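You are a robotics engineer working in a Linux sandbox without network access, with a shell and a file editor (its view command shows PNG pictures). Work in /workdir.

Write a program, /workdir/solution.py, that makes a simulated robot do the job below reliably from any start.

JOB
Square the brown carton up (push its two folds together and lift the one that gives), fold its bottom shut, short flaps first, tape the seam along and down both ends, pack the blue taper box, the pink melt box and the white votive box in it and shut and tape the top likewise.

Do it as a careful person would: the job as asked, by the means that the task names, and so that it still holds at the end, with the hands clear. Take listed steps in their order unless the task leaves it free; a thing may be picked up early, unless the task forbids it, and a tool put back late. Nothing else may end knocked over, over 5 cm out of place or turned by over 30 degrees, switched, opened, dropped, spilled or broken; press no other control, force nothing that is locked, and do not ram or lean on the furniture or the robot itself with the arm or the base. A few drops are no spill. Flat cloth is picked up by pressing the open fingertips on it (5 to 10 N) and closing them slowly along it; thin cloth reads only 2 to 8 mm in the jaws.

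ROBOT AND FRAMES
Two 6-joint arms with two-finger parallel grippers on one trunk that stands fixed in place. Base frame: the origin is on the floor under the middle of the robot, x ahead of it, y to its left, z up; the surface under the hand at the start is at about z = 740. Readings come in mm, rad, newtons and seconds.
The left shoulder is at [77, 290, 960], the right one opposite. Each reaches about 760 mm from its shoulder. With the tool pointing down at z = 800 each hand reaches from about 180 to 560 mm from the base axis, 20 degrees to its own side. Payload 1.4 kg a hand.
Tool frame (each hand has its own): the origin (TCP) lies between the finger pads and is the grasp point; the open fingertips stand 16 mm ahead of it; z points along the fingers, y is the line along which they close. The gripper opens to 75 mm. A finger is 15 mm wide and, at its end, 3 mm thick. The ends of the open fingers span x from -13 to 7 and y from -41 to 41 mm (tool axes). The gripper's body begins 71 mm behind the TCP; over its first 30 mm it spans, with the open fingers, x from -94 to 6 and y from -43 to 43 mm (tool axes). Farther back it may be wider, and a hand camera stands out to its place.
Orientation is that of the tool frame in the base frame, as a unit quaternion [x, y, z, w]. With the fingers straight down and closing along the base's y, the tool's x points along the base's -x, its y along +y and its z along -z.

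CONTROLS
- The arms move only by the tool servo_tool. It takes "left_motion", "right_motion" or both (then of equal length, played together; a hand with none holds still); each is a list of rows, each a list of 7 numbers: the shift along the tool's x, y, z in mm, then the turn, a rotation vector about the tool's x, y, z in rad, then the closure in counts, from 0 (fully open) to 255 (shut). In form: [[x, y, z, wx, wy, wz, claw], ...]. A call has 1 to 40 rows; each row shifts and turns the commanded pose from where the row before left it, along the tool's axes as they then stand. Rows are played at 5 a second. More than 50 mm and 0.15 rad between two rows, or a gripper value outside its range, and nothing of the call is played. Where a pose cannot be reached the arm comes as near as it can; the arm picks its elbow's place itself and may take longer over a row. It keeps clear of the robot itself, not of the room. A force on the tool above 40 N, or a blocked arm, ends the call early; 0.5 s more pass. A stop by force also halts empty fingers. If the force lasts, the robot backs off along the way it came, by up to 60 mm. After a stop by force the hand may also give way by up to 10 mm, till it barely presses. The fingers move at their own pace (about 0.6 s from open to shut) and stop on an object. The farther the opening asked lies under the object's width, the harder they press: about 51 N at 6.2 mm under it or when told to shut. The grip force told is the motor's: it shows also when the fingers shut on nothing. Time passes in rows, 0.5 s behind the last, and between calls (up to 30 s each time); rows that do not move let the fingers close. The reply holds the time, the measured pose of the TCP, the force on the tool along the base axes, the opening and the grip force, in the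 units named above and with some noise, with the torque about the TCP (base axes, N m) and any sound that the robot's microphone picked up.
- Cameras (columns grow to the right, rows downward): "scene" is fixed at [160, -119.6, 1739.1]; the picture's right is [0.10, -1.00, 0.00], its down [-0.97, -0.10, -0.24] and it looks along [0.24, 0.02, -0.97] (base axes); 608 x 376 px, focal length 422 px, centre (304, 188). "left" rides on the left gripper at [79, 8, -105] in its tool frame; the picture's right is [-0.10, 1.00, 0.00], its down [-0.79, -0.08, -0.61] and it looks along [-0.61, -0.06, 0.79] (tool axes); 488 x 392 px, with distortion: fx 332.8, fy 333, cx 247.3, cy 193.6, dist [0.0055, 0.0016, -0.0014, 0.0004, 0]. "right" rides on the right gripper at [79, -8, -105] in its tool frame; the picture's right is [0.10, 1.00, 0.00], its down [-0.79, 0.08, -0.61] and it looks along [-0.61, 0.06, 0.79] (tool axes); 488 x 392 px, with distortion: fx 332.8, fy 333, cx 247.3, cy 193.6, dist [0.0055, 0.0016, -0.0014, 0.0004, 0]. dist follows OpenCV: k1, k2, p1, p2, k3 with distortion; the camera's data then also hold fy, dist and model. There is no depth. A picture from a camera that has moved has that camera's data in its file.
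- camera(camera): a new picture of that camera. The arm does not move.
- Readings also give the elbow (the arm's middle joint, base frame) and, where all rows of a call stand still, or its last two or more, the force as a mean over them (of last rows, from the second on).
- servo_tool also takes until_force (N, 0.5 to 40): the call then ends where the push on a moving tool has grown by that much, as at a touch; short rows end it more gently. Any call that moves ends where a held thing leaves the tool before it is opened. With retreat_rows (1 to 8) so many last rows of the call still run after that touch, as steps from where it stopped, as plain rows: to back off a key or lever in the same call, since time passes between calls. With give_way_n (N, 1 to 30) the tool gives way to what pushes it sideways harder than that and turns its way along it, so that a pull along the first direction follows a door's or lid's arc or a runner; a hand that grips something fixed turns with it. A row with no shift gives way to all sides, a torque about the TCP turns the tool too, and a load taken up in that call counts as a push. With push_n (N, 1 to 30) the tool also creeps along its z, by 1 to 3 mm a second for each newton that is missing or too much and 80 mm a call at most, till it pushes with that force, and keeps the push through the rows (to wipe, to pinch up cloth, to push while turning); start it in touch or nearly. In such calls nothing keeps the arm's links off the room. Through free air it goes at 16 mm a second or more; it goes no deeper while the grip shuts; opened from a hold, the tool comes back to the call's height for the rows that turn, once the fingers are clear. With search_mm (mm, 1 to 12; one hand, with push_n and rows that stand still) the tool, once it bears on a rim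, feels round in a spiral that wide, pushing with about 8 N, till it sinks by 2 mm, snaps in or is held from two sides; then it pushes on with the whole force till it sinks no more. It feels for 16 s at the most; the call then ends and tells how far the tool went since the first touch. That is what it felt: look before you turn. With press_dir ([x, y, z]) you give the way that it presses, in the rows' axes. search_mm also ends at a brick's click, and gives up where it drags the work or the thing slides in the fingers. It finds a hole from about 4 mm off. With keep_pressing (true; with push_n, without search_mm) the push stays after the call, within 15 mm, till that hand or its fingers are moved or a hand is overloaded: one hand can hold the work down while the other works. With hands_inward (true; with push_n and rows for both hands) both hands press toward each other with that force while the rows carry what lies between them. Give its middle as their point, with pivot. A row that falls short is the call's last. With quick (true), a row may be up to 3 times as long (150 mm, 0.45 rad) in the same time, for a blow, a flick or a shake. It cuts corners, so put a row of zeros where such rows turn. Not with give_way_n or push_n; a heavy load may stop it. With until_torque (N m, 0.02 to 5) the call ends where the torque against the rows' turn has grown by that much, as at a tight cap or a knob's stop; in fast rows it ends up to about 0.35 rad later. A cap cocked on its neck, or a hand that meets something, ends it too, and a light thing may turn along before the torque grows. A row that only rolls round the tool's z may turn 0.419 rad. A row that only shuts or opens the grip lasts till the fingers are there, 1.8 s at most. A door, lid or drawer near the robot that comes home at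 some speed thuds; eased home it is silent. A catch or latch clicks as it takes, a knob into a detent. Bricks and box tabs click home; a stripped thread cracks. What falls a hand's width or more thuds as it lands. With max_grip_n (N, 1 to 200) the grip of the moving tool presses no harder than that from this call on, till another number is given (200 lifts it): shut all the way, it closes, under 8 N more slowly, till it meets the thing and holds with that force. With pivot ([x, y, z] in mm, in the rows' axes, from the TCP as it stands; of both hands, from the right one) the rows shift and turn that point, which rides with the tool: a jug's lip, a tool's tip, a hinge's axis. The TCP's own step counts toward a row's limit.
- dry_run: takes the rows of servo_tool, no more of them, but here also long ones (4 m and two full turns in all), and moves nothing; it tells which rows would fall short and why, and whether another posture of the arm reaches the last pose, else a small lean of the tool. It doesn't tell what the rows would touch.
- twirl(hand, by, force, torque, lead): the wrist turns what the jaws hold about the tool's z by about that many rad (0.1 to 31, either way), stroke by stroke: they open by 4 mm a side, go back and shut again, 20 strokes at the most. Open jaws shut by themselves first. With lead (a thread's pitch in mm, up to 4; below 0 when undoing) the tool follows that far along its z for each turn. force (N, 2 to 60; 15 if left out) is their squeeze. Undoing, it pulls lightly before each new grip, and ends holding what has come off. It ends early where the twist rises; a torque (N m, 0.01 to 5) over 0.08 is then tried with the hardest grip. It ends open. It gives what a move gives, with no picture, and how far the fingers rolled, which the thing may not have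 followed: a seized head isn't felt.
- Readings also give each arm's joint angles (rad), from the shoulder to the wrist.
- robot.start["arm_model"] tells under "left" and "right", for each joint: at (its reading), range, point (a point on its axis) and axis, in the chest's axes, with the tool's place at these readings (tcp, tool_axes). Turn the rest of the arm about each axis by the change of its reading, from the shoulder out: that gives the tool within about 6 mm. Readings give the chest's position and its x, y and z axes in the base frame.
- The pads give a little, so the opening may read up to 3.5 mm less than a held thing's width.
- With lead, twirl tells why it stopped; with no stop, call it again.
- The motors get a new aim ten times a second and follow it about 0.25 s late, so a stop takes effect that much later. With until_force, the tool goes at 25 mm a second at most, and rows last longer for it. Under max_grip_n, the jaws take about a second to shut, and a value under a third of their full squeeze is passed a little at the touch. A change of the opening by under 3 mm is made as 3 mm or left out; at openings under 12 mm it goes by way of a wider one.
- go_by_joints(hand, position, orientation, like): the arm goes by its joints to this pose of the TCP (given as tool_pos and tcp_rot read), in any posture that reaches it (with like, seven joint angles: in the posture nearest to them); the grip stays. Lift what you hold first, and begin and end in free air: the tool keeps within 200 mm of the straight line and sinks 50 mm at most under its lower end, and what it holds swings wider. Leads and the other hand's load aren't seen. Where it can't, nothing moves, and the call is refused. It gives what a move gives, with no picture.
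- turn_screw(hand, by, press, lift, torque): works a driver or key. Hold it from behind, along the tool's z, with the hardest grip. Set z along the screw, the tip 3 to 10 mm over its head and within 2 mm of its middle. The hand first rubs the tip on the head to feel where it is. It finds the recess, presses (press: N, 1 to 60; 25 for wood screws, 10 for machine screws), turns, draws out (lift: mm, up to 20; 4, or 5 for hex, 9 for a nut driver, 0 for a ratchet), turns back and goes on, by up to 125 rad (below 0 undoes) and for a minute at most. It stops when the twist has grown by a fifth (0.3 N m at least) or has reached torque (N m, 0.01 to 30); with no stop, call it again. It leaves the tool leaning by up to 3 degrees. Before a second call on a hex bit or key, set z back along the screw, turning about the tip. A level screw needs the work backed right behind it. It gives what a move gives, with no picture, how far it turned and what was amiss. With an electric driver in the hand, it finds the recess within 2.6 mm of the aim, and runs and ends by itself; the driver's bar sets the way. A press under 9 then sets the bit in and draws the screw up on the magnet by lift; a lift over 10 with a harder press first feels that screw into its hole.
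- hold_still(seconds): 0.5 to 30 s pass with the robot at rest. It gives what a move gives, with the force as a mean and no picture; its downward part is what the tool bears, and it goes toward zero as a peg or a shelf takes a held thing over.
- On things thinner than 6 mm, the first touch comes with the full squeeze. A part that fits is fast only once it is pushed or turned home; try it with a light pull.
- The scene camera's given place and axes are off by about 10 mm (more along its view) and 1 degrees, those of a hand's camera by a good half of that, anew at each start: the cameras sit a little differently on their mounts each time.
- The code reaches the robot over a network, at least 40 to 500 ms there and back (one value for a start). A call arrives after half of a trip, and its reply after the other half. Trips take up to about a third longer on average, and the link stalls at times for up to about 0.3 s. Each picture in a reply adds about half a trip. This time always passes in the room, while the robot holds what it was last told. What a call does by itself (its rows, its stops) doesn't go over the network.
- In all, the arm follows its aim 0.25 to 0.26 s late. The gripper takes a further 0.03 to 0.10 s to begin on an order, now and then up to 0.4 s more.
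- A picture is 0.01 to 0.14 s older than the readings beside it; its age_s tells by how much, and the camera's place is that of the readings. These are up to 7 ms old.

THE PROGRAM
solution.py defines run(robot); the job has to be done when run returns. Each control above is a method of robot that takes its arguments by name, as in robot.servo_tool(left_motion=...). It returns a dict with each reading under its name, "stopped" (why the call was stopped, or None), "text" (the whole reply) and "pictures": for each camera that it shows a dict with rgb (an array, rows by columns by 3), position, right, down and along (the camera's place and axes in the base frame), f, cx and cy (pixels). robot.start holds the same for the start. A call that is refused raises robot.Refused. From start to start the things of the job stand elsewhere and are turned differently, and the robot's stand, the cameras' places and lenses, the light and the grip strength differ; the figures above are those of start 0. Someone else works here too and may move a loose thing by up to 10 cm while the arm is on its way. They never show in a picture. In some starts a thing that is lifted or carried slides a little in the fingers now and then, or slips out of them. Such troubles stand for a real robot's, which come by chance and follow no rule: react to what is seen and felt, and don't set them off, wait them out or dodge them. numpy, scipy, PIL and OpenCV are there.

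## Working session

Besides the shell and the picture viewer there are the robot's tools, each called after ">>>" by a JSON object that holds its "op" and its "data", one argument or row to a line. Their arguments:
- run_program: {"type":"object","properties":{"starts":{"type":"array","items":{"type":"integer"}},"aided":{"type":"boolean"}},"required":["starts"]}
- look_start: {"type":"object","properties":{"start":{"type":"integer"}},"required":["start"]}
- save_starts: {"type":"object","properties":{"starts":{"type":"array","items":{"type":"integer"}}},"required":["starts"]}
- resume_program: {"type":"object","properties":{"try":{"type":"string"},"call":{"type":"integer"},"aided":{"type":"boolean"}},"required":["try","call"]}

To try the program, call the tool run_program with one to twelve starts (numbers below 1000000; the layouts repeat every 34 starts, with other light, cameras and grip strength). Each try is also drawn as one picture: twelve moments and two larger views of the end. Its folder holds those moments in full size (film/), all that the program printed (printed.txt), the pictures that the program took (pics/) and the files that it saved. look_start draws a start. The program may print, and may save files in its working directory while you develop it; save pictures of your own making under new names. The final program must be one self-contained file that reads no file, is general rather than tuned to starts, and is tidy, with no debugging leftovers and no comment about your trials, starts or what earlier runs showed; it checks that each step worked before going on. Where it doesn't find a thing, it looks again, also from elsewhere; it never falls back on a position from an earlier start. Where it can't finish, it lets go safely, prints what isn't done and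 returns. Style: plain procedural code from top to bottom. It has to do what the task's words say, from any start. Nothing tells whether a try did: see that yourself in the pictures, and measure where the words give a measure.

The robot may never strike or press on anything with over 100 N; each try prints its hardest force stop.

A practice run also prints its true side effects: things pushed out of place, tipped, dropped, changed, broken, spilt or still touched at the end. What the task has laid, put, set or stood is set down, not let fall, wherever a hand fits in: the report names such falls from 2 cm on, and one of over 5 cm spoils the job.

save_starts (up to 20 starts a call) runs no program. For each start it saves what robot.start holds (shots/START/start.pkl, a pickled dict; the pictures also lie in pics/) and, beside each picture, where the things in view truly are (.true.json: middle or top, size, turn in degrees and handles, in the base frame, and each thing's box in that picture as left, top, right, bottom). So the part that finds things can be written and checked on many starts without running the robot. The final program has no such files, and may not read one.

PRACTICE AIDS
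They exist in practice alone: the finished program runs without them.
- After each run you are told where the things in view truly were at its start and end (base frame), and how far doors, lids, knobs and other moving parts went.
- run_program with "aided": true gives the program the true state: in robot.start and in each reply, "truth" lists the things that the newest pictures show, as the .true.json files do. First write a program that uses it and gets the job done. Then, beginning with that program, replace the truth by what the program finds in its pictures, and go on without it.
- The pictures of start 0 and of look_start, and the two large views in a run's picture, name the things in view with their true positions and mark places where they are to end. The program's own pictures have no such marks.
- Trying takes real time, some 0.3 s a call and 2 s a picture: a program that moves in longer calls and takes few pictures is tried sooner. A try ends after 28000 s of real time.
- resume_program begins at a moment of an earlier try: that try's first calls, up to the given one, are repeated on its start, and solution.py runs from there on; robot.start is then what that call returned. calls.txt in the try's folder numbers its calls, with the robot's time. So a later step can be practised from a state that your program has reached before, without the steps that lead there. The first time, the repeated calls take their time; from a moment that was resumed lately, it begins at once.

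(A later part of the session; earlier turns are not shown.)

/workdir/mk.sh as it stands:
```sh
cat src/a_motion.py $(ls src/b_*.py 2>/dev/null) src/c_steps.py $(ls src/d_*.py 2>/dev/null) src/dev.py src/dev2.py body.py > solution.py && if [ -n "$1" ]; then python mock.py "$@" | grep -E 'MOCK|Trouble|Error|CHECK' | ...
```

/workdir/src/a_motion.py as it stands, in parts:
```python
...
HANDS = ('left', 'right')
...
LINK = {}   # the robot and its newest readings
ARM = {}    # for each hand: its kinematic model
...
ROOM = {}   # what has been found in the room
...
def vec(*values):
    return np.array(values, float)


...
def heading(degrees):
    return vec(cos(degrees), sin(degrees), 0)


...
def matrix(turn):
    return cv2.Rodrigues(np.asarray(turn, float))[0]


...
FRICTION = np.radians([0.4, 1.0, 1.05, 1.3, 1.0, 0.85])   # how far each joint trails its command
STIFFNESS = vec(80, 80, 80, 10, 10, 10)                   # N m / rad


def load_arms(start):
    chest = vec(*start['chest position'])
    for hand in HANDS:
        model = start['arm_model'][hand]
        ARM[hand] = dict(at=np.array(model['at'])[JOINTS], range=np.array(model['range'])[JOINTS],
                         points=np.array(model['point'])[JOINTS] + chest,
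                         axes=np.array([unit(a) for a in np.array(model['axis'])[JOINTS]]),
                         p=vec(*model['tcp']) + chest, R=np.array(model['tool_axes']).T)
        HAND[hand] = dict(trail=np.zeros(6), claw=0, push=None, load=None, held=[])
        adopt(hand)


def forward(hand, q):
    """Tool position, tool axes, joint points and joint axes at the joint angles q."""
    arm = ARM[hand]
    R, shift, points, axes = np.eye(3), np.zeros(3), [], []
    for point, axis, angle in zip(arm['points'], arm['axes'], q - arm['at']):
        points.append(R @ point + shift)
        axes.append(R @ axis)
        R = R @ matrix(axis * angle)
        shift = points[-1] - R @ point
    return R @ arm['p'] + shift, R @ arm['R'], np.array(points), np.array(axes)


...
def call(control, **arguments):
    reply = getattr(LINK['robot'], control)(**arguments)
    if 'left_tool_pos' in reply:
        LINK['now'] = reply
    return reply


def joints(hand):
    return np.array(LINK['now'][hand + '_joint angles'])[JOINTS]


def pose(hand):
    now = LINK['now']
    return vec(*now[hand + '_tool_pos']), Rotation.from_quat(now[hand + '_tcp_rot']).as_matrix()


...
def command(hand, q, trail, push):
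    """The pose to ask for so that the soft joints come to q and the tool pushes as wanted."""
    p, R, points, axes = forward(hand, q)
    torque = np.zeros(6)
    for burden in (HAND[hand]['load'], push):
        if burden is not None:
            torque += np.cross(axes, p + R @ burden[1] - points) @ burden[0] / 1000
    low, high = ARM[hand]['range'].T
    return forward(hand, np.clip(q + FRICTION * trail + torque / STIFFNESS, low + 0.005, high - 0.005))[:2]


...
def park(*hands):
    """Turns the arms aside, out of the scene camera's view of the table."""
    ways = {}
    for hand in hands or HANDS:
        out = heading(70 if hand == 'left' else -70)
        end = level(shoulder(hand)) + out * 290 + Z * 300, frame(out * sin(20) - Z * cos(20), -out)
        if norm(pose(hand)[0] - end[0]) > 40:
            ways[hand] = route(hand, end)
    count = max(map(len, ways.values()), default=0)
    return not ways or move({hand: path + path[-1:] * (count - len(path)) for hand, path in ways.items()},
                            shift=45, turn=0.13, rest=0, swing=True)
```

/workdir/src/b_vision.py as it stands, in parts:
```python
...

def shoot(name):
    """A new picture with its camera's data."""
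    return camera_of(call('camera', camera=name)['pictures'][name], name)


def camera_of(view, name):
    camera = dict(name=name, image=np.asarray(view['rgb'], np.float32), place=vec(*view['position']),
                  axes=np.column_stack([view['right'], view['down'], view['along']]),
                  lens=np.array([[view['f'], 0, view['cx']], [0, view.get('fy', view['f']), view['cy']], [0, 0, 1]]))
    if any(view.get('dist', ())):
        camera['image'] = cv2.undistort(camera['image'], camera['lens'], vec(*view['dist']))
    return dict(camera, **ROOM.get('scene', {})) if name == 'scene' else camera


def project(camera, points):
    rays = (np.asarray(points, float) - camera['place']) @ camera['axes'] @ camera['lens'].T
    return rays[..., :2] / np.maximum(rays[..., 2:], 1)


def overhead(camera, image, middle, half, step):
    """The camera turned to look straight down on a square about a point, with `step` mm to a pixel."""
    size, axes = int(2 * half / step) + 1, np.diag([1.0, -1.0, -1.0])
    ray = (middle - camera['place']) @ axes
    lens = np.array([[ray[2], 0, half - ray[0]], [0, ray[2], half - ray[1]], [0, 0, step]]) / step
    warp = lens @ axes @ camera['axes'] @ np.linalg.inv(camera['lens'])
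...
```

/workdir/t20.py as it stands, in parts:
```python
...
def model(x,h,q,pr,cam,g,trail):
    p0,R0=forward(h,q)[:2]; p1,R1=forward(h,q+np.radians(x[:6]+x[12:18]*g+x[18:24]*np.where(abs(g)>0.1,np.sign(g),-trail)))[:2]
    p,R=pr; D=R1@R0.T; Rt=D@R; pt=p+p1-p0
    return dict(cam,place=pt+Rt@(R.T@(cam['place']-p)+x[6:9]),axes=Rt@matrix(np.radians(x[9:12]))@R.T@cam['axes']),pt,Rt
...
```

```bash
cd /workdir && cat src/dev.py src/dev2.py body.py; echo ------; cat t19.py t24.py t25.py t22.py
```

```text
# ======== dev harness
import pickle, glob, os, json, time, sys
np.set_printoptions(precision=1, suppress=True, linewidth=170)
DEV = dict(n=0, states={}, truth={}, seen={}, loud=0)
def ints(v): return '(' + ','.join('%d' % round(a) for a in v) + ')'
def notes(r):
    return ' | '.join(l for l in r['text'].split('\n') if l and not l.startswith(('stops so far', 'left_', 'right_', 'time_s', 'chest', 'left joints', 'right joints', 'truth')))
def _truth(r):
    if isinstance(r.get('truth'), list):
        DEV['seen'] = {t['name']: t for t in r['truth']}; DEV['truth'].update(DEV['seen'])
def keep():
    DEV['states'][DEV['n']] = pickle.dumps((HAND, ROOM, {k: v for k, v in LINK['now'].items() if k not in ('pictures', 'arm_model')}, DEV['truth']))
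def dump():
    keep(); pickle.dump(dict(states=DEV['states'], arm=ARM, log=DEV.get('log')), open('states.pkl', 'wb')); json.dump(DEV.get('marks', []), open('marks.json', 'w'))
_call = call
def call(control, **kw):
    if 'before' in DEV and DEV['before'] != DEV['n']: pass
    r = _call(control, **kw); DEV['n'] += 1; _truth(r)
    if control != 'camera' and notes(r): print('   #%d' % DEV['n'], notes(r)[:200])
    return r
_play = play
def play(ways, *a, **kw):
    if not DEV.get('inmove'): keep()
    before = {h: dict(HAND[h], m=joints(h)) for h in ways}
    ok = _play(ways, *a, **kw); keep()
    for h in ways: DEV.setdefault('log', []).append((DEV['n'], h, ok, all(s['push'] is None or norm(s['push'][0]) < 0.01 for s in (before[h], HAND[h])), HAND[h]['load'] is None, before[h]['q'], before[h]['m'], before[h]['trail'], HAND[h]['q'], HAND[h]['trail'], joints(h), kw.get('rest', 1)))
    if DEV['loud']:
        out = '#%d' % DEV['n']
        for h in ways:
            q, Q = pose(h); p, R = ways[h][-1][:2]
            out += ' %s %s e%s r%s F%s w%.0f' % (h[0].upper(), ints(p + R @ TIP), ints(q + Q @ TIP - p - R @ TIP), ints(np.degrees(rotvec(Q @ R.T))), ints(LINK['now'][h + '_ft_force']), opening(h))
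        print(out, end=''); state()
    return ok
def state(tag=''):
    out = ' ' + (tag and '#%d %ds %s' % (DEV['n'], LINK['now']['time_s'], tag))
    for k, t in sorted(DEV['seen'].items()):
        if k == 'brown carton': out += ' root%s y%d t%d' % (ints(t['centre']), t['yaw'], t['tilt'])
        elif k.startswith('brown carton') and 'now' in t and abs(t['now']) > 2.5 and 'back wall' not in k: out += ' %s=%d' % (''.join(w[0] for w in k.split()[2:]), t['now'])
        elif 'gun' in k and DEV.get('gun') or ' box' in k and DEV.get('boxes'): out += ' %s%s y%d t%d' % (k[0].upper(), ints(t['centre']), t['yaw'], t['tilt'])
    print(out); keep()
def sig(r): return [round(r['time_s'], 1)] + [round(v) for v in [*r['left_tool_pos'], *r['right_tool_pos']]]
def mark(name):
    call('hold_still', seconds=0.5); DEV.setdefault('marks', []).append((name, DEV['n'], sig(LINK['now']))); state('== ' + name)
def stages(robot, *steps, first=None, last=None):
    at = None
    if robot.start.get('time_s', 0) > 0:
        me = np.array(sig(robot.start)); best = None
        for f in sorted(glob.glob('/workdir/runs/*/marks.json'))[-150:]:
            for name, n, s in json.load(open(f)):
                d = np.abs(me - s) @ ([5] + [1] * 6)
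                if best is None or d < best[0]: best = d, f.split('/')[-2], name, n
        print('resumed', best); begin(robot, best[1], best[3]); at = best[2]
    else: begin(robot)
    at = first or at
    for step in steps:
        if at and step.__name__ != at: continue
        if not at: mark(step.__name__)
        at = None; step(); dump()
        if step.__name__ == last: break
    mark(steps[steps.index(step) + 1].__name__ if step is not steps[-1] else 'end')
def begin(robot, run=None, n=0):
    LINK.update(robot=robot, now=robot.start); DEV['n'] = n
    if run:
        old = pickle.load(open(glob.glob('/workdir/runs/%s*' % run)[0] + '/states.pkl', 'rb'))
        ARM.update(old['arm']); DEV['states'] = {k: v for k, v in old['states'].items() if k <= n}
        if n not in DEV['states']: print('WARNING: state of call', max(DEV['states']))
        hand, room, now, DEV['truth'] = pickle.loads(DEV['states'][max(DEV['states'])]); HAND.update(hand); ROOM.update(room)
        if 'left_tool_pos' not in robot.start: LINK['now'] = now
    else: load_arms(robot.start)
    _truth(robot.start)
def run(robot):
    import traceback
    try: body(robot)
    except Exception: print(" <- ".join("%s:%d" % (f.name, f.lineno) for f in traceback.extract_tb(sys.exc_info()[2])[::-1]), repr(sys.exc_info()[1]))
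    dump()
def snap(*names):
    for n in names: call('camera', camera=n)
    keep()
def ang(n): return DEV['truth'].get('brown carton ' + n, {}).get('now')
def true_shear(): return ang('left wall') if 'brown carton left wall' in DEV['seen'] else ang('right wall') if 'brown carton right wall' in DEV['seen'] else 180 - (ang('back wall') or 178)
def true_carton():
    t = DEV['truth']['brown carton']; e = heading(t['yaw']); phi = true_shear(); r = vec(*t['centre'])
    up = r[2] < 830
    d = about(Z, -phi if up else phi) @ e; k = np.cross(Z, e) * (-1 if up else 1)
    c = r + d * 75 + k * 1.75
    yaw = 135 + wrap(t['yaw'] - 135, 180)
    return dict(middle=level(c), yaw=yaw, shear=wrap(bearing(d) - yaw - 90, 180), rim=r[2] + 50.5)
def true_gun():
    t = DEV['truth']['green tape gun']
    return vec(*t['centre']) + about(Z, t['yaw']) @ vec(141, -52, 0), about(Z, t['yaw'])
def true_flat():
    t = DEV['truth']['brown carton']
    return dict(middle=level(vec(*t['centre']) + heading(t['yaw']) * 75), yaw=t['yaw'], open=true_shear())
def true_lying():
    t = DEV['truth']['brown carton']; e = heading(t['yaw']); a = np.cross(Z, e); phi = true_shear()
    return vec(*t['centre']) + Z * (3.5 + 150 * sin(phi)) + e * 150 * cos(phi) - a * 125.5, a
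def standing():
    c = true_carton(); ROOM['blocks'] = [(c['middle'], heading(c['yaw']), (118, 88), c['rim'] + 77)]; return c
if os.environ.get('MOCK'):
    def true_lying(): return vec(315, -45, 893), X
    def true_carton(): return dict(middle=vec(*DEV.get('mc', (450, -120)), 740), yaw=DEV.get('me', 145), shear=0, rim=916 if not ROOM.get('upright') else 843)
def whole(h,q,gap=None):
    P,r=balls(h,q,gap); pts=forward(h,q)[2]
    return np.vstack([P,[pts[1]+(pts[2]-pts[1])*t for t in (0,0.33,0.66,1)]]),np.r_[r,[50]*4]
def apart(A,B): return (np.linalg.norm(A[0][:,None]-B[0][None],axis=2)-A[1][:,None]-B[1][None]).min()
def margin(h,q):
    rng=ARM[h]['range']; return np.degrees(np.minimum(q-rng[:,0]-[0,0,0.35,0,0,0],rng[:,1]-q)).min()
def shelf(h,q):
    P,r=balls(h,q); out=np.column_stack([P[:,0]-160,P[:,2]-870])
    return (np.linalg.norm(np.maximum(out,0),axis=1)+np.minimum(out.max(axis=1),0)-r).min()
if os.environ.get('MOCK'):
    _plan=plan
    def plan(ways,*a):
        st=_plan(ways,*a); n=len(next(iter(st.values()))); worst=[1e3,1e3,1e3]
        for i in range(1,n):
            q={h:(st[h][i]['q'] if h in st else HAND[h]['q']) for h in HANDS}
            worst=np.minimum(worst,[apart(whole('left',q['left']),whole('right',q['right'])),min(shelf(h,q[h]) for h in st),min(margin(h,q[h]) for h in st)])
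        if worst[0]<25 or worst[1]<10 or worst[2]<3:
            import traceback
            print('CHECK #%d'%DEV['n'],'apart %d shelf %d margin %d'%tuple(worst),[('%s:%d'%(f.name,f.lineno)) for f in traceback.extract_stack() if f.name not in('play','move','plan','travel')][-1])
        return st
def peek(hand, target, frm, dist=260):
    """camera of hand looks at target from direction frm"""
    cam = vec(79, 8 if hand == 'left' else -8, -105); look = unit(vec(-0.61, 0, 0.79)); best = None
    for roll in range(0, 360, 30):
        z = -unit(frm); C = frame(z, np.cross(z, Z) + 1e-3 * X) @ about(Z, roll); R = C @ frame(look, X).T
        p = target + unit(frm) * dist - R @ cam; q = posture(hand, p, R)
        if q is not None and clearance(hand, q) > 15 and (best is None or margin(hand, q) > best[0]): best = margin(hand, q), p, R
    if best is None: return print('no peek')
    travel(hand, best[1:]); snap(hand)
def true_box(name):
    t = [v for k, v in DEV['truth'].items() if k.startswith(name) and k.endswith('box')][0]
    c = level(t['centre']); az = bearing(c - shoulder('left'))
    return dict(name=name, middle=c, yaw=az + 180 + wrap(t['yaw'] - az, 180))
def contents():
    c = true_carton(); a, b = sides(c)
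    print('    contents', [(k[0], ints(((vec(*t['centre']) - c['middle']) @ a, (vec(*t['centre']) - c['middle']) @ b, t['foot_top_z'][0], t['foot_top_z'][1], wrap(t['yaw'] - c['yaw'], 180), t['tilt']))) for k, t in DEV['seen'].items() if k.endswith(' box')], ints(c['middle'][:2]), '%d' % c['yaw'])
if os.environ.get('MOCK'):
    _command = command
    def command(hand, q, trail, push):
        load, HAND[hand]['load'] = HAND[hand]['load'], None; out = _command(hand, q, trail, None); HAND[hand]['load'] = load; return out
def body(robot):
    begin(robot); park(); camera = shoot('scene'); out = dict(ground=camera, looks=[]); snap('scene')
    target = vec(*locate(camera, likeness(tints(camera), [TINTS['card']], [TINTS[k] for k in ('table', 'dark', 'wood', 'orange', 'pink')]), lying_shape, (480, -100, -90, 2), 300, range(-90, 90, 6), (2,), 0.5)[0][:2], 750); print(target); rng = np.random.default_rng(1)
    for hand in HANDS:
        found = []
        for _ in range(60000):
            q = vec(facing(hand, target)[0] + rng.uniform(-0.8, 0.8), rng.uniform(-0.3, 1.6), rng.uniform(0.6, 2.2), rng.uniform(-1.35, 1.35), rng.uniform(0.5, 2.64), rng.uniform(-1.9, 1.9))
            p, R = forward(hand, q)[:2]
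            if not (230 < p[0] < 540 and 840 < p[2] < 1080): continue
            ray = target - p - R @ vec(79, 0, -105)
            if unit(ray) @ R @ unit(vec(-0.61, 0, 0.79) + 0.15 * vec(0.79, 0, 0.61)) > cos(17) and unit(ray)[2] < -0.55 and 260 < norm(ray) < 480 and margin(hand, q) > 8 and clearance(hand, q, 0) > 60: found.append(q)
            if len(found) > 60: break
        chosen = found[:1]
        while len(chosen) < 11: chosen.append(max(found, key=lambda q: min(norm((q - c) * (2, 1, 1, 1, 1.5, 0.6)) for c in chosen)))
        print(len(found), [ints(np.degrees(q)) for q in chosen] if os.environ.get('MOCK') else '')
        for q in sorted(chosen, key=lambda q: q[5]):
            p, R = forward(hand, q)[:2]; travel(hand, way(p + R @ TIP, R, gap=0))
            out['looks'].append((hand, joints(hand), pose(hand), shoot(hand), shoot('scene') if tips_in_view(camera, hand, q) else None, HAND[hand]['trail']))
        park(hand)
    snap('scene'); out['truth'] = dict(DEV['truth'])
    for c in [camera] + [c for t in out['looks'] for c in t[3:5] if c]: c['image'] = c['image'].astype(np.uint8)
    pickle.dump(out, open('calib.pkl', 'wb'))
------
exec(open('pv.py').read())
import lay
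def card_evidence(cam):
    tint=tints(cam); ev=likeness(tint,[TINTS['card']],[TINTS[k] for k in ('table','dark','orange','pink')])
    if cam['name']!='scene':
        own=np.median(tint[-25:,200:290].reshape(-1,3),axis=0)
        hand=(np.linalg.norm(cv2.blur(tint,(3,3))[...,1:]-own[1:],axis=-1)<0.12)&(tint[...,0]<own[0]*0.45)
        ev=ev*(1-widened(cv2.erode(hand.astype(np.uint8),np.ones((5,5))),5))
    return np.float32(ev)
def own_fit(cam,ev,solids,seen,p):
    at=locate(cam,ev,lying_shape,(*seen,2),50,(-6,0,6),(0.5,))[0]
    Rz=about(Z,seen[2]-at[2]); C=dict(cam,place=vec(*seen[:2],0)+Rz@(cam['place']-vec(*at[:2],0)),axes=Rz@cam['axes'])
    def mv(c): R=matrix(c[3:]/1000); return dict(C,place=p+c[:3]+R@(C['place']-p),axes=R@C['axes'])
    x=np.zeros(6)
    for reach in (16,10,6,6):
        P,N,U=find_edges(mv(x),ev,solids,reach)
        r=least_squares(lambda c: np.r_[((project(mv(c),P)-U)*N).sum(1),c/(10,10,10,50,50,50)],x,loss='soft_l1'); x=r.x
    return mv(x),(P,N,U),r.fun[:-6].std()
if __name__=='__main__':
  ims=[]; out={}
  for s in (2,4,20):
    d=pickle.load(open(f'runs/084_start{s}/calib.pkl','rb')); DEV['truth']=DEV['seen']=d['truth']; f=true_flat(); seen=(*f['middle'][:2],f['yaw']); solids=lying_shape(*seen,2); out[s]=[]
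    for hand,q,(p,R),cam,sc,trail in d['looks']:
        cam['image']=np.float32(cam['image']); ev=card_evidence(cam)
        C,E,rms=own_fit(cam,ev,solids,seen,p); D=C['axes']@cam['axes'].T
        if s==20: print(hand[0],ints(np.degrees(q)),len(E[0]),'%.1f'%rms,ints(C['place']+D@(p-cam['place'])-p),np.degrees(rotvec(D)))
        C['image']=cam['image'].copy()
        for u in E[2]: cv2.circle(C['image'],tuple(int(v) for v in u.round()),3,(0,255,0),-1)
        draw(C,solids); ims.append(cv2.resize(C['image'],None,fx=.4,fy=.4,interpolation=cv2.INTER_AREA))
        out[s].append((hand,q,(p,R),{k:cam[k] for k in ('place','axes','lens')},E,trail))
  save(tile(ims[22:],8)); pickle.dump(out,open('view/edges.pkl','wb'))
exec(open('t23.py').read().split("for kind in ('joint'")[0])
def full(o,G): return np.r_[o[:12],G[:6],o[12:15]/3,G[6:9]/3,np.zeros(6)]
own=np.zeros((6,15)); G=np.zeros(9); op=np.r_[1.5,1,1,4,4,2,[4]*3,[.6]*3,[15]*3]; prior=np.r_[np.tile(op,6),[.2]*3,[1]*3,[3]*3]
def f(k,x): e,a,t=one(k,x,'geom'); return np.r_[e/1.5,a/1.5,t.ravel()/2.5],len(e)
for it in range(8):
    H=np.diag(1/prior**2); b=-H@np.r_[own.ravel(),G]
    for i,k in enumerate(keys):
        ARM.update(ARMS[k[0]]); z=np.r_[own[i],G]; r,n=f(k,full(z,z[15:])); J=np.array([(f(k,full(z+e*.01,(z+e*.01)[15:]))[0]-r)/.01 for e in np.eye(24)]).T
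        w=np.r_[np.full(n,.15),10,10,np.ones(len(r)-n-2)]/(1+(r/(1.5 if it>3 else 10))**2); ix=np.r_[15*i:15*i+15,90:99]
        H[np.ix_(ix,ix)]+=J.T@(J*w[:,None]); b[ix]-=J.T@(w*r)
    d=np.linalg.solve(H,b); own+=d[:90].reshape(6,15); G+=d[90:]
print(G,np.sqrt(np.diag(np.linalg.inv(H)))[90:])
for i,k in enumerate(keys):
    ARM.update(ARMS[k[0]]); x=full(own[i],G); e,a,t=one(k,x,'geom'); h=k[1]; sg=1 if h=='left' else -1; out=[]
    for P,R in ((vec(307,127*sg,950),frame(-Z,-X)),(vec(450,-80,800),frame(-Z,-X)),(vec(450,300*sg,760),frame(-Z,-X)),(vec(450,-80,900),frame(-Z-Y*sg,-X)),(vec(300,500*sg,760),frame(-Z,-Y*sg))):
        q=best_posture(h,P,R,TIP,(1,1,1),8); out.append(ints(pose_err(x,h,q,gravity(h,q),'geom')[0]))
    print(k[0],h[0],'edge %.2f'%np.median(abs(e)),np.round(own[i][:6],1),ints(own[i][6:9]),ints(own[i][12:]),'tips',*map(ints,t),'| err',*out)
pickle.dump((own,G),open('view/own.pkl','wb'))
exec(open('t23.py').read().split("for kind in ('joint'")[0])
own,G=pickle.load(open('view/own.pkl','rb')); rng=np.random.default_rng(0)
def full(o,G): return np.r_[o[:12],G[:6],o[12:15]/3,G[6:9]/3,np.zeros(6)]
op=np.r_[1.2,.8,.8,3.5,2.5,1.3,[3.5]*3,[.5]*3,[20]*3]; allstore=dict(store)
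for count,tips in ((3,0),(4,0),(5,0),(7,0),(11,0),(4,2),(5,3)):
  errs=[];rots=[]
  for i,k in enumerate(keys):
    ARM.update(ARMS[k[0]]); h=k[1]; sg=1 if h=='left' else -1
    W=[best_posture(h,P,R,TIP,(1,1,1),8) for P,R in ((vec(450,-80,800),frame(-Z,-X)),(vec(420,0,900),frame(-Z-Y*sg*.6,-X)),(vec(420,-150,900),frame(-Z+X*.5,Y*sg)),(vec(450,300*sg,760),frame(-Z,-X)))]
    for rep in range(3 if count<11 else 1):
        store[k]=[allstore[k][j] for j in rng.permutation(11)[:count]]; z=np.zeros(15); G0=np.r_[np.zeros(6),0,0,0]; nt=len(one(k,full(z,G0),'geom')[2]); use=np.repeat(rng.permutation(nt)<tips,2)
        def f(z): x=full(z,G0); e,a,t=one(k,x,'geom'); return np.r_[e/1.5,a/1.5,t.ravel()/2.5,pose_err(x,h,W[3],np.zeros(6),'geom')[0]/4],len(e)
        for it in range(6):
            r,n=f(z); J=np.array([(f(z+e*.01)[0]-r)/.01 for e in np.eye(15)]).T
            w=np.r_[np.full(n,.15),10,10,use,1,1,1]/(1+(r/(1.5 if it>2 else 10))**2)
            z=z-np.linalg.solve(J.T@(J*w[:,None])+np.diag(1/op**2),J.T@(w*r)+z/op**2)
        D=[np.array(pose_err(full(z,G0),h,q,gravity(h,q),'geom'))-pose_err(full(own[i],G),h,q,gravity(h,q),'geom') for q in W]
        errs+=[d[0] for d in D]; rots+=[np.degrees(norm(d[1])) for d in D]
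  errs=np.array(errs); print(count,tips,'mean',errs.mean(0),'rms',np.sqrt((errs**2).mean(0)),'max',abs(errs).max(0),'rot %.1f'%np.mean(rots))
exec(open('pv.py').read())
ims=[]; AP={}
for s in (2,4,20):
    d=pickle.load(open(f'runs/084_start{s}/calib.pkl','rb'))
    for hand in HANDS:
        L=[l for l in d['looks'] if l[0]==hand]; im=np.median([l[3]['image'] for l in L],axis=0).astype(np.float32); _,q,(p,R),cam=L[0][:4]
        g=cv2.GaussianBlur(im.mean(axis=2),(3,3),0); u=project(cam,p+R@vec(0,0,16)); x0,y0=int(u[0]),int(u[1])
        sub=g[y0-40:y0+60,x0-50:x0+50]; thr=(np.median(sub[-15:,45:55])+np.median(sub[:15]))/2; m=sub<thr
        n,lab=cv2.connectedComponents(m.astype(np.uint8)); m=lab==np.bincount(lab[-5:][lab[-5:]>0]).argmax(); ys,xs=np.nonzero(m); top=ys.min(); a=vec(xs[ys<top+8].mean()+x0-50,top+y0-40); AP[s,hand]=a
        print(s,hand,'mount',ints(R.T@(cam['place']-p)),'pred',u,'apex',a,'diff',a-u)
        c=im[y0-40:y0+160,x0-100:x0+100].copy(); cv2.circle(c,(100,40),2,(255,0,0),-1); ims.append(c*1.5)
save(tile(ims,6)); pickle.dump(AP,open('view/apex.pkl','wb'))
```

```bash
cd /workdir && cat t23.py pv.py off.py mock.py t14.py; echo -----; cat body_main.py body_turn.py body_pack.py
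```

```text
exec(open('t21.py').read().split("def one(")[0])
def pose_err(x,h,q,g,kind):
    p0,R0,pts,ax=forward(h,q); Jv=np.cross(ax,p0-pts).T; Jw=ax.T; r=math.pi/180
    b=x[:6]+x[12:18]*g; e=x[18:]
    if kind=='joint': return Jv@b*r, Jw@b*r
    if kind=='split': return Jv@(e[:6]+x[12:18]*g)*r, Jw@b*r
    if kind=='sincos': b=b+e[:6]*np.sin(q)+e[6:12]*(np.cos(q)-.7); return Jv@b*r, Jw@b*r
    if kind=='gain': b=b+e[:6]*(q-vec(0,.5,1.4,.3,1.57,0)); return Jv@b*r, Jw@b*r
    if kind=='geom': return Jv@b*r+e[:3]*3+R0@e[3:6]*3, Jw@b*r+R0@e[6:9]*r+e[9:12]*r
    if kind=='const': return e[:3]*3+Jv@(x[12:18]*g)*r, Jw@b*r
def one(k,x,kind):
    h=k[1]; out=[]; C0=TC[k[0]][2]
    for q,(p,R),cam,g,tr,(P,N,U) in store[k]:
        dp,dw=pose_err(x,h,q,g,kind); Rt=matrix(dw)@R; pt=p+dp
        C=dict(cam,place=pt+Rt@(R.T@(cam['place']-p)+x[6:9]),axes=Rt@matrix(np.radians(x[9:12]))@R.T@cam['axes'])
        if len(P): out.append(((project(C,P)-U)*N).sum(1))
    a=project(C,pt+Rt@vec(5,0,15))-AP[k]; t=[]
    for (hh,tip,ut,m,q),g in zip(res[k[0]],GS[k[0]]):
        if hh==h and m>0.55:
            R=forward(h,q)[1]; dp,dw=pose_err(x,h,q,g,kind); tt=tip+dp+R@vec(2.2,0,-2.8)+np.cross(dw,R@TIP)
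            t.append((ut-project(C0,tt))*norm(tt-C0['place'])/C0['lens'][0,0]@C0['axes'][:2,:2].T)
    return np.concatenate(out),a,np.array(t)
GS={}
for s in (2,4,20): ARM.update(ARMS[s]); GS[s]=[gravity(x[0],x[4]) for x in res[s]]
for kind in ('joint','split','const','gain','sincos','geom'):
  print(kind)
  for k in keys:
    ARM.update(ARMS[k[0]]); prior=np.r_[[2,3,3,4,4,4],[4]*3,[.6]*3,[.1]*3,[.7]*3,[2]*12]; x=np.zeros(30)
    def f(x): e,a,t=one(k,x,kind); return np.r_[e/1.5,a/1.5,t.ravel()/2.5]
    for it in range(8):
        r=f(x); J=np.array([(f(x+e*.01)-r)/.01 for e in np.eye(30)]).T; n=len(one(k,x,kind)[0])
        w=np.r_[np.full(n,.15),10,10,np.ones(len(r)-n-2)]/(1+(r/(1.5 if it>3 else 10))**2)
        x=x-np.linalg.solve(J.T@(J*w[:,None])+np.diag(1/prior**2),J.T@(w*r)+x/prior**2)
    e,a,t=one(k,x,kind); print('  ',k[0],k[1][0],'edge %.2f tip %.1f'%(np.median(abs(e)),np.median(np.linalg.norm(t,axis=1))),np.round(x[:6],1),ints(x[6:9]),np.round(x[12:18],1),np.round(x[18:24 if kind in('split','const','gain') else 30],1) if kind!='joint' else '')
exec(open('off.py').read())
S=(0,2,4,12,19,20,22,23,25,26,27,46)
def load(s):
    d=pickle.load(open(f'runs/082_start{s}/calib.pkl','rb'))
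    for c in [d['ground']]+[t[-1] for t in d['tips']+d['looks']]: c['image']=c.pop('rgb').astype(np.float32)
    return d
def save(rows,name='view/m.png'):
    w=max(len(r) for r in rows); rows=[r+[r[0]*0]*(w-len(r)) for r in rows]
    cv2.imwrite(name,np.vstack([np.hstack(r) for r in rows])[:,:,::-1].clip(0,255).astype(np.uint8))
def draw(cam,solids,col=(255,0,0),z=1):
    m=outline(cam,solids); e=(m-cv2.erode(m,np.ones((3,3))))>0; cam['image'][e]=col
def tile(ims,n): return [ims[i:i+n] for i in range(0,len(ims),n)]
"""offline use of the sources"""
import pickle,glob,os

for f in sorted(glob.glob('/workdir/src/[a-d]_*.py'))+['/workdir/src/dev.py','/workdir/src/dev2.py']: exec(open(f).read())
class Rb: start=pickle.load(open('/workdir/shots/18/start.pkl','rb'))
begin(Rb)
def states(run): return pickle.load(open(glob.glob('/workdir/runs/%s*'%run)[0]+'/states.pkl','rb'))['states']
def at_call(run,n):
    st=states(run); H,room,now,DEV['truth']=pickle.loads(st[max(k for k in st if k<=n)]); DEV['seen']=DEV['truth']
    HAND.update(H); ROOM.update(room); LINK['now']=now
"""mock.py START | RUN CALL : runs solution.py on a kinematic stand-in (no physics)."""
import sys,glob,pickle,os,runpy,numpy as np,kin,lay,traceback
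from scipy.spatial.transform import Rotation as Rot
class Mock:
    class Refused(Exception): pass
    def __init__(s,start,run=None,n=0):
        s.M,s.start=kin.load(start); s.q={h:s.M[h]['at'].copy() for h in s.M}; s.truth=list(lay.things(start).values()); s.t=0; s.claw={h:0 for h in s.M}
        s.pics=s.start['pictures']
        if run:
            st=pickle.load(open(run+'/states.pkl','rb'))['states']; H,room,now,truth=pickle.loads(st[max(k for k in st if k<=n)])
            s.q={h:H[h]['q'] for h in H}; s.cmd={h:H[h]['aim'] for h in H}; s.claw={h:H[h]['claw'] for h in H}
            s.truth=[dict(v,name=k) for k,v in truth.items()]
            s.t=now['time_s']; s.start=s.reply(); s.start.update({k:now[k] for k in ('left_tool_pos','right_tool_pos')})
        else:
            s.cmd={h:kin.fk(s.M[h],s.q[h])[:2] for h in s.M}; s.start=dict(s.start,truth=s.truth)
    def reply(s):
        r=dict(time_s=s.t,stopped=None,text='',pictures={},truth=s.truth)
        for h in s.M:
            p,R=kin.fk(s.M[h],s.q[h])[:2]
            r.update({h+'_tool_pos':p.tolist(),h+'_tcp_rot':Rot.from_matrix(R).as_quat().tolist(),h+'_ft_force':[0,0,0],h+'_moment':[0,0,0],h+'_gripper_width':75-s.claw[h]/255*75,h+'_finger_force':0,h+'_joint angles':np.insert(s.q[h],2,0).tolist()})
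        return r
    def servo_tool(s,**kw):
        LAG=np.radians([0.4,1.0,1.05,1.3,1.0,0.85])
        for h in s.M:
            rows=kw.get(h+'_motion') or []
            assert len(rows)<=40
            for r in rows:
                assert np.linalg.norm(r[:3])<=50 and np.linalg.norm(r[3:6])<=0.15 and 0<=r[6]<=255,r
                p,R=s.cmd[h]; s.cmd[h]=(p+R@r[:3],R@Rot.from_rotvec(r[3:6]).as_matrix()); s.claw[h]=r[6]
                q,e=kin.ik(s.M[h],*s.cmd[h],s.q[h])
                if e>3: print('MOCK: out of reach',h,s.cmd[h][0],e)
                s.q[h]=np.clip(s.q[h],q-LAG,q+LAG)
        s.t+=0.8+0.2*max(len(kw.get(h+'_motion') or []) for h in s.M)
        return s.reply()
    def hold_still(s,seconds): s.t+=seconds; return s.reply()
    def camera(s,camera): return dict(pictures={camera:s.pics[camera]},text='',truth=s.truth)
if len(sys.argv)>2:
    run=glob.glob('/workdir/runs/%s*'%sys.argv[1])[0]; r=Mock(int(run.split('start')[1])%34,run,int(sys.argv[2]))
else: r=Mock(int(sys.argv[1]))
os.makedirs('/tmp/mock',exist_ok=True); os.chdir('/tmp/mock'); os.environ['MOCK']='1'
runpy.run_path('/workdir/solution.py')['run'](r); print('MOCK END, time %.0f'%r.t)
exec(open('pv.py').read())
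ims=[]; out={}
for s in S:
    t0=time.time(); d=load(s); cam=d['ground']; T=tints(cam); DEV['truth']=DEV['seen']={**d['truth2'],**d['truth']}; found={}
    top=overhead(cam,cam['image'],vec(500,-50,740),540,2.7)
    rest=[TINTS[k] for k in ('table','dark','wood')]
    ev=likeness(T,[TINTS['card']],rest+[TINTS['orange'],TINTS['pink']])
    found['flat']=(lying_shape,ev,*locate(cam,ev,lying_shape,(480,-100,-90,2),300,range(-90,90,6),(2,),0.5))
    ev=likeness(T,[TINTS['green'],TINTS['orange']],rest+[TINTS['card']])
    found['gun']=(gun_shape,ev,*locate(cam,ev,gun_shape,(500,-300,0),400,range(0,360,10),(),0.5))
    for n in SIZES:
        sh=lambda *a,n=n: box_shape(n,*a,low=39*(n=='white'))
        ev=whiteness(T,101) if n=='white' else likeness(T,[TINTS[n]],rest+[TINTS['card']])
        found[n]=(sh,ev,*locate(cam,ev,sh,(500,100,0),400,range(0,180,10),(),0.7))
    f=true_flat(); g=true_gun(); tr=dict(flat=(*f['middle'][:2],f['yaw'],f['open']),gun=(*(g[0]+g[1]@vec(-109,62,0))[:2],bearing(g[1][:,0])))
    for n in SIZES: b=true_box(n); tr[n]=(*b['middle'][:2],b['yaw'])
    print(s,'%.0fs'%(time.time()-t0),*['%s%s%s'%(k[0],ints([*(v[2][:2]-tr[k][:2]),wrap(v[2][2]-tr[k][2],180)]),ints(100*vec(*v[3]))) for k,v in found.items()])
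    for k,v in found.items(): draw(top,v[0](*v[2]))
    ims.append(np.rot90(top['image'])[40:340]); out[s]={k:(v[2],v[3],tr[k]) for k,v in found.items()}
save(tile(ims,4)); pickle.dump(out,open('view/found.pkl','wb'))
-----
def body(robot):
    CX = 420; DEV.update(mc=(CX, -85), me=125); MOCK = os.environ.get('MOCK')
    TC, TE = (435, -100), 143
    def s_drag():
        park(); snap('scene'); drag_flat(true_flat(), vec(470, -135, 740), -93); snap('scene')
    def s_square():
        for attempt in range(3):
            square_up(true_flat() if not MOCK else dict(middle=vec(470,-135,740),yaw=-93,open=attempt*25))
            flat = true_flat(); ROOM['blocks'] = [(flat['middle'] + Y * 75, Y, (140, 130), 900)]
            park(); snap('scene'); state('squared')
            if true_shear() > 75: break
    def s_stand():
        stand_up(*true_lying(), vec(CX, -85, 740), 125 + 90, 176, -1); snap('scene'); standing(); park(); snap('scene')
    def s_short():
        for name in ('near end', 'far end'):
            fold_flap('right', standing(), name); snap('right'); state(name)
            crease_flap(standing(), name); park(); snap('scene'); state('creased')
    def s_long():
        carry(standing(), vec(*TC, 740), TE); DEV.update(mc=TC, me=TE); park(); snap('scene'); state('carried')
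        for name in ('far side', 'near side'):
            fold_flap('left', standing(), name); park(); snap('scene'); state(name)
    def s_hold():
        DEV.update(mc=TC, me=TE); hold_shut(standing())
    def s_gun():
        c = true_carton(); ROOM['blocks'] = [(c['middle'], heading(c['yaw']), (110, 80), c['rim'] + 5)]
        gun = vec(462, -443, 769) + about(Z, 6) @ vec(141, -52, 0), about(Z, 6); ROOM['home'] = gun
        roll = vec(425, -415, 769); G = about(Z, 68); goal = roll - G @ vec(-109, 62, 0), G
        shift_gun(gun, goal); snap('right'); DEV['gun'] = 1; state('gun')
        if 'green tape gun' in DEV['seen'] and not MOCK: goal = true_gun()
        ROOM['gun'] = goal; ROOM['grasp'] = take_gun(goal); snap('right'); state('taken')
    def s_tape():
        DEV.update(mc=TC, me=TE); ROOM['carton'] = true_carton()
        tape_seam(ROOM['carton'], ROOM['grasp'])
    def end():
        c = ROOM['carton']; along, across = sides(c); p, R = pose('right')
        move(dict(right=[(p + along * 25, R), (p + along * 25 + Z * 100, R)]), shift=10); lift_off('left', 60); snap('scene')
        park('left'); lay_gun(ROOM['gun'], ROOM['grasp']); park(); snap('scene')
        top = vec(*c['middle'][:2], c['rim'])
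        peek('left', top + along * 105 - Z * 30, along + Z * 0.8 - across * 0.3); park()
        peek('right', top - along * 105 - Z * 30, -along + Z * 0.9 + across * 0.6); park()
    stages(robot, s_drag, s_square, s_stand, s_short, s_long, s_hold, s_gun, s_tape, end)
def body(robot):
    begin(robot, '063', 234); DEV.update(mc=(420, -122), me=148)
    snap('scene'); c = true_carton(); ROOM['blocks'] = [(c['middle'], heading(c['yaw']), (110, 80), 920)]
    align(c, vec(425, -50, 740), 180); snap('scene'); state('aligned'); DEV.update(mc=(435, -60), me=177)
    c = true_carton(); print(c)
    turn_over(c); ROOM['upright'] = 1
    standing(); park(); snap('scene'); mark('upright')
def body(robot):
    begin(robot, '074', 275); ROOM['upright'] = 1; DEV.update(mc=(434, -38), me=176, boxes=1)
    def take(name, grasp):
        box = true_box(name); room = clearance('left', posture('left', *on_box(box, grasp, 40)[:2]), 75); print(name, 'clear', room)
        if room < 0 and not os.environ.get('MOCK'): raise Trouble('near')
        take_box(box, grasp)
    snap('scene')
    carry(standing(), vec(440, -130, 740), 180); DEV.update(mc=(440, -130), me=180); park(); snap('scene'); standing()
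    take('pink', (0, 0)); lay_box(dict(name='pink', middle=vec(315, 420, 740), yaw=270), (0, 0)); snap('left')
    take('blue', (0, 0)); lay_box(dict(name='blue', middle=vec(390, 240, 740), yaw=180), (0, 0)); park(); snap('scene')
    carry(standing(), vec(415, -25, 740), 230); DEV.update(mc=(415, -25), me=50); park(); snap('scene'); mark('carried'); standing()
    for name in ('blue', 'pink', 'white'):
        c = standing(); c['yaw'] = 50 + wrap(c['yaw'] - 50, 180); along, across = sides(c)
        grasp = (15, 15) if name == 'blue' else (30, 4)
        take(name, grasp)
        if name == 'blue': pack_box(dict(name=name, middle=c['middle'] + Z * 8, yaw=c['yaw']), grasp, c)
        if name == 'pink': pack_box(dict(name=name, middle=c['middle'] - along * 40 + Z * 34, yaw=c['yaw'] + 90), grasp, c)
        if name == 'white': pack_box(dict(name=name, middle=c['middle'] + along * 2 + Z * 34, yaw=c['yaw'] + 90), grasp, c, c['middle'] + along * 25 + Z * 34)
        park(); snap('scene'); contents(); mark(name)
```

View /workdir/start0/pics/000_scene.png

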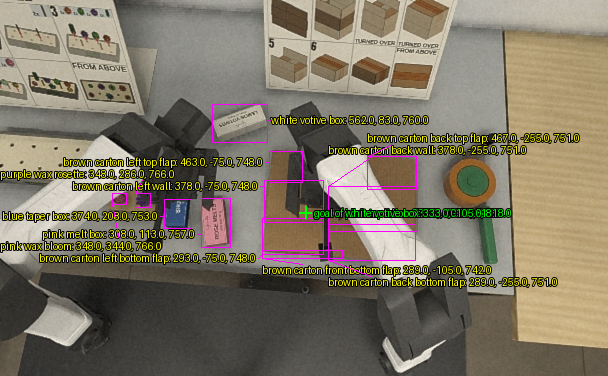

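```bash
cd /workdir && python - <<'E'
import re
s=open('src/a_motion.py').read()
s=s.replace('''STIFFNESS = vec(80, 80, 80, 10, 10, 10)                   # N m / rad
''','''STIFFNESS = vec(80, 80, 80, 10, 10, 10)                   # N m / rad
EXACT = np.zeros(15)   # an arm's errors: of its six joints, of its base's place, of its camera's place and turn
''')
s=s.replace('''R=np.array(model['tool_axes']).T)
''','''R=np.array(model['tool_axes']).T, errors=EXACT)
''')
s=s.replace('''def forward(hand, q):
    """Tool position, tool axes, joint points and joint axes at the joint angles q."""
    arm = ARM[hand]
    R, shift, points, axes = np.eye(3), np.zeros(3), [], []
    for point, axis, angle in zip(arm['points'], arm['axes'], q - arm['at']):''','''def forward(hand, q, errors=None):
    """Tool position, tool axes, joint points and joint axes where the joints read q."""
    arm = ARM[hand]
    errors = arm['errors'] if errors is None else errors
    R, shift, points, axes = np.eye(3), errors[6:9], [], []
    for point, axis, angle in zip(arm['points'], arm['axes'], q + np.radians(errors[:6]) - arm['at']):''')
s=s.replace('''def pose(hand):
    now = LINK['now']
    return vec(*now[hand + '_tool_pos']), Rotation.from_quat(now[hand + '_tcp_rot']).as_matrix()
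''','''def reading(hand):
    now = LINK['now']
    return joints(hand), vec(*now[hand + '_tool_pos']), Rotation.from_quat(now[hand + '_tcp_rot']).as_matrix()


def corrected(hand, q, p, R, errors=None):
    """Where the tool truly is at these readings."""
    read, true = forward(hand, q, EXACT), forward(hand, q, errors)
    return p + true[0] - read[0], true[1] @ read[1].T @ R


def pose(hand):
    return corrected(hand, *reading(hand))
''')
s=s.replace('''low + 0.005, high - 0.005))[:2]''','''low + 0.005, high - 0.005), EXACT)[:2]''')
s=s.replace("heading(70 if hand == 'left' else -70)","heading(90 if hand == 'left' else -100)")
open('src/a_motion.py','w').write(s)
s=open('src/b_vision.py').read()
a=s.index('def shoot'); b=s.index('def project')
s=s[:a]+'''def shoot(name):
    """A new picture with its camera's data."""
    view = call('camera', camera=name)['pictures'][name]
    image = np.asarray(view['rgb'], np.float32)
    lens = np.array([[view['f'], 0, view['cx']], [0, view.get('fy', view['f']), view['cy']], [0, 0, 1]])
    if any(view.get('dist', ())):
        image = cv2.undistort(image, lens, vec(*view['dist']))
    given = vec(*view['position']), np.column_stack([view['right'], view['down'], view['along']])
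    camera = dict(name=name, image=image, lens=lens, given=given, reading=reading(name) if name in HANDS else None)
    return placed(camera, ARM[name]['errors'] if name in HANDS else ROOM.get('scene errors', EXACT))


def placed(camera, errors):
    """The camera where it truly is, with these errors of its mount and of its arm."""
    spot, axes = camera['given']
    shift, turn = errors[-6:-3], matrix(np.radians(errors[-3:]))
    if camera['name'] not in HANDS:
        return dict(camera, place=spot + shift, axes=turn @ axes)
    q, p, R = camera['reading']
    true_p, true_R = corrected(camera['name'], q, p, R, errors)
    return dict(camera, place=true_p + true_R @ (R.T @ (spot - p) + shift), axes=true_R @ turn @ R.T @ axes)


'''+s[b:]
open('src/b_vision.py','w').write(s)
E
sed -n 1,40p lay.py; python lay.py | head -40
```

```text
import json,glob,numpy as np
def things(s):
    T={}
    for f in glob.glob(f'/workdir/shots/{s}/pics/*.true.json'):
        for t in json.load(open(f))['things']: T[t['name']]=t
    return T
REF={'purple wax rosette':(348,286),'teal wax rosette':(408,286),'pink wax bloom':(348,344),'plant board':(408,315),'green tape gun':(412,-493),'carton leaflet':(767,-180),'tall wax cactus':(468,315)}
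def shift(T):
    for k,v in REF.items():
        if k in T: return np.array(T[k]['centre'][:2])-v
if __name__=='__main__':
  for s in range(34):
    T=things(s); d=shift(T)
    f=lambda n: '%4d %4d %4d'%(*T[n]['centre'][:2],T[n]['yaw']) if n in T else '   -    -    -'
    print('%2d'%s,'d',d if d is None else '%4d %4d'%tuple(d),'| C',f('brown carton'),'| B',f('blue taper box'),'| P',f('pink melt box'),'| W',f('white votive box'),'| G',f('green tape gun'))
  names={}
  for s in range(34):
    T=things(s); d=shift(T)
    for k,t in T.items():
        if 'brown' not in k and ' box' not in k and 'centre' in t and d is not None: names.setdefault(k,[]).append([*(np.array(t['centre'][:2])-d),t['centre'][2],t.get('yaw',0),*t.get('size',[0,0,0])])
  for k,v in names.items(): print(k,len(v),np.min(v,0),np.max(v,0)[:4])
 0 d    0    0 | C  378 -105  -90 | B  374  208    2 | P  308  113   13 | W  562   83  116 | G    -    -    -
 1 d    0  -50 | C  354 -190  -69 | B  305  115  -13 | P  280   -3    1 | W  475   58 -121 | G    -    -    -
 2 d  100  -50 | C    -    -    - | B  456  144  178 | P  389   23 -169 | W  641   47  -28 | G    -    -    -
 3 d   50    0 | C  453 -145  -78 | B  377  168 -171 | P  490   57   -9 | W  612   90  -90 | G    -    -    -
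 4 d  150  100 | C  513  -79  -83 | B  479  277 -178 | P  455  144   -8 | W  728  294   58 | G    -    -    -
 5 d   50  100 | C  428  -58  -73 | B  564  310    2 | P  342  209 -169 | W  554  181  -54 | G    -    -    -
 6 d  100  -50 | C  478 -155  -90 | B  448  100    2 | P  423   15   -4 | W  631  120  120 | G    -    -    -
 7 d  100   50 | C  474  -61  -79 | B  721  151 -122 | P  411  109    7 | W  558  176  142 | G    -    -    -
 8 d  100  -50 | C    -    -    - | B  512   73 -124 | P  355   11 -169 | W  368  119   39 | G    -    -    -
 9 d  150  -50 | C    -    -    - | B  640  112  -19 | P  482  111    6 | W  683    4    2 | G    -    -    -
10 d  100   50 | C  435  -85  -91 | B  485  228    5 | P  465  116  114 | W  613  126 -169 | G    -    -    -
11 d  100 -100 | C  429 -194  -86 | B  622   74 -148 | P  464  -10  149 | W  620  -39    1 | G    -    -    -
12 d  150 -100 | C  488 -231  -99 | B  521   78  -33 | P  436  -44   10 | W  702  -30   24 | G    -    -    -
13 d  150    0 | C  528 -105  -90 | B  458  185  155 | P  473   65   -4 | W  700  106  105 | G    -    -    -
14 d  100  -50 | C    -    -    - | B  469  122   18 | P  393   29  176 | W  672  132   61 | G    -    -    -
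15 d    0    0 | C  422 -120 -102 | B  394  181    0 | P  386   63 -177 | W  553   79    2 | G    -    -    -
16 d  100    0 | C  498 -128  -99 | B  429  183    2 | P  395  108   -7 | W  601   84  150 | G    -    -    -
17 d   50    0 | C  428 -105  -90 | B  500  104 -110 | P  359  116 -158 | W  614  112  106 | G    -    -    -
18 d   50   50 | C  428  -55  -90 | B  398  200    2 | P  396  118    5 | W  628  174 -110 | G    -    -    -
19 d    0  -50 | C    -    -    - | B  348  100    2 | P  323   15   -4 | W  546   51   79 | G    -    -    -
20 d  150  -50 | C  491 -165  -63 | B  461  105   11 | P  436   -2  177 | W  672  -43  -72 | G    -    -    -
21 d   50    0 | C  458 -144 -119 | B  479  169   -7 | P  335   70  -18 | W  563   58  142 | G    -    -    -
22 d  150  100 | C  461  -20  -94 | B  574  238    0 | P  508  168    2 | W  434  309    8 | G    -    -    -
23 d    0   50 | C  411 -144  -12 | B  391  189  -96 | P  538  227   14 | W  541   98  -38 | G  412 -443    6
24 d    0    0 | C  378 -105  -90 | B  348  150    2 | P  323   65   -4 | W  602   99   79 | G    -    -    -
25 d  150  100 | C  510  -60  -87 | B  471  296  -12 | P  403  177   87 | W  659  198  -13 | G    -    -    -
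26 d   50    0 | C  375 -165   11 | B  380  178  -10 | P  374   54 -157 | W  514   77 -174 | G    -    -    -
27 d    0    0 | C  419 -142  -98 | B  575  157  -87 | P  394  100  163 | W  275  197   97 | G    -    -    -
28 d   50   50 | C  408  -63  -90 | B  382  196   -5 | P  396  113   -6 | W  555  207  157 | G    -    -    -
29 d  150  -50 | C    -    -    - | B  470  129  -20 | P  549   22    8 | W  740  101   15 | G    -    -    -
30 d   50  -50 | C    -    -    - | B  449  135  -15 | P  346   11 -172 | W  541   23  160 | G    -    -    -
31 d   50   50 | C  337  -21  -83 | B  388  248   -7 | P  490  130   -2 | W  623  120  107 | G    -    -    -
32 d  100  -50 | C    -    -    - | B  458  126  -12 | P  662  111  -25 | W  484    9  -19 | G    -    -    -
33 d   50 -100 | C    -    -    - | B  374   78 -159 | P  342  -35   18 | W  543    4  152 | G    -    -    -
purple wax rosette 32 [348. 286. 766. 132.  38.  38.  39.] [348. 286. 766. 132.]
teal wax rosette 27 [ 408.  286.  766. -154.   40.   40.   39.] [ 408.  286.  766. -154.]
pink wax bloom 32 [348. 344. 766.  95.  34.  34.  39.] [348. 344. 766.  95.]
concrete candle trough 18 [428. 540. 763. -90. 250. 120.  46.] [428. 540. 763. -90.]
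plant board 21 [408. 315. 750. -90. 112. 176.  20.] [408. 315. 750. -90.]
tall wax cactus 10 [ 468.  315.  782. -117.   24.   24.   71.] [ 468.  315.  782. -117.]
```

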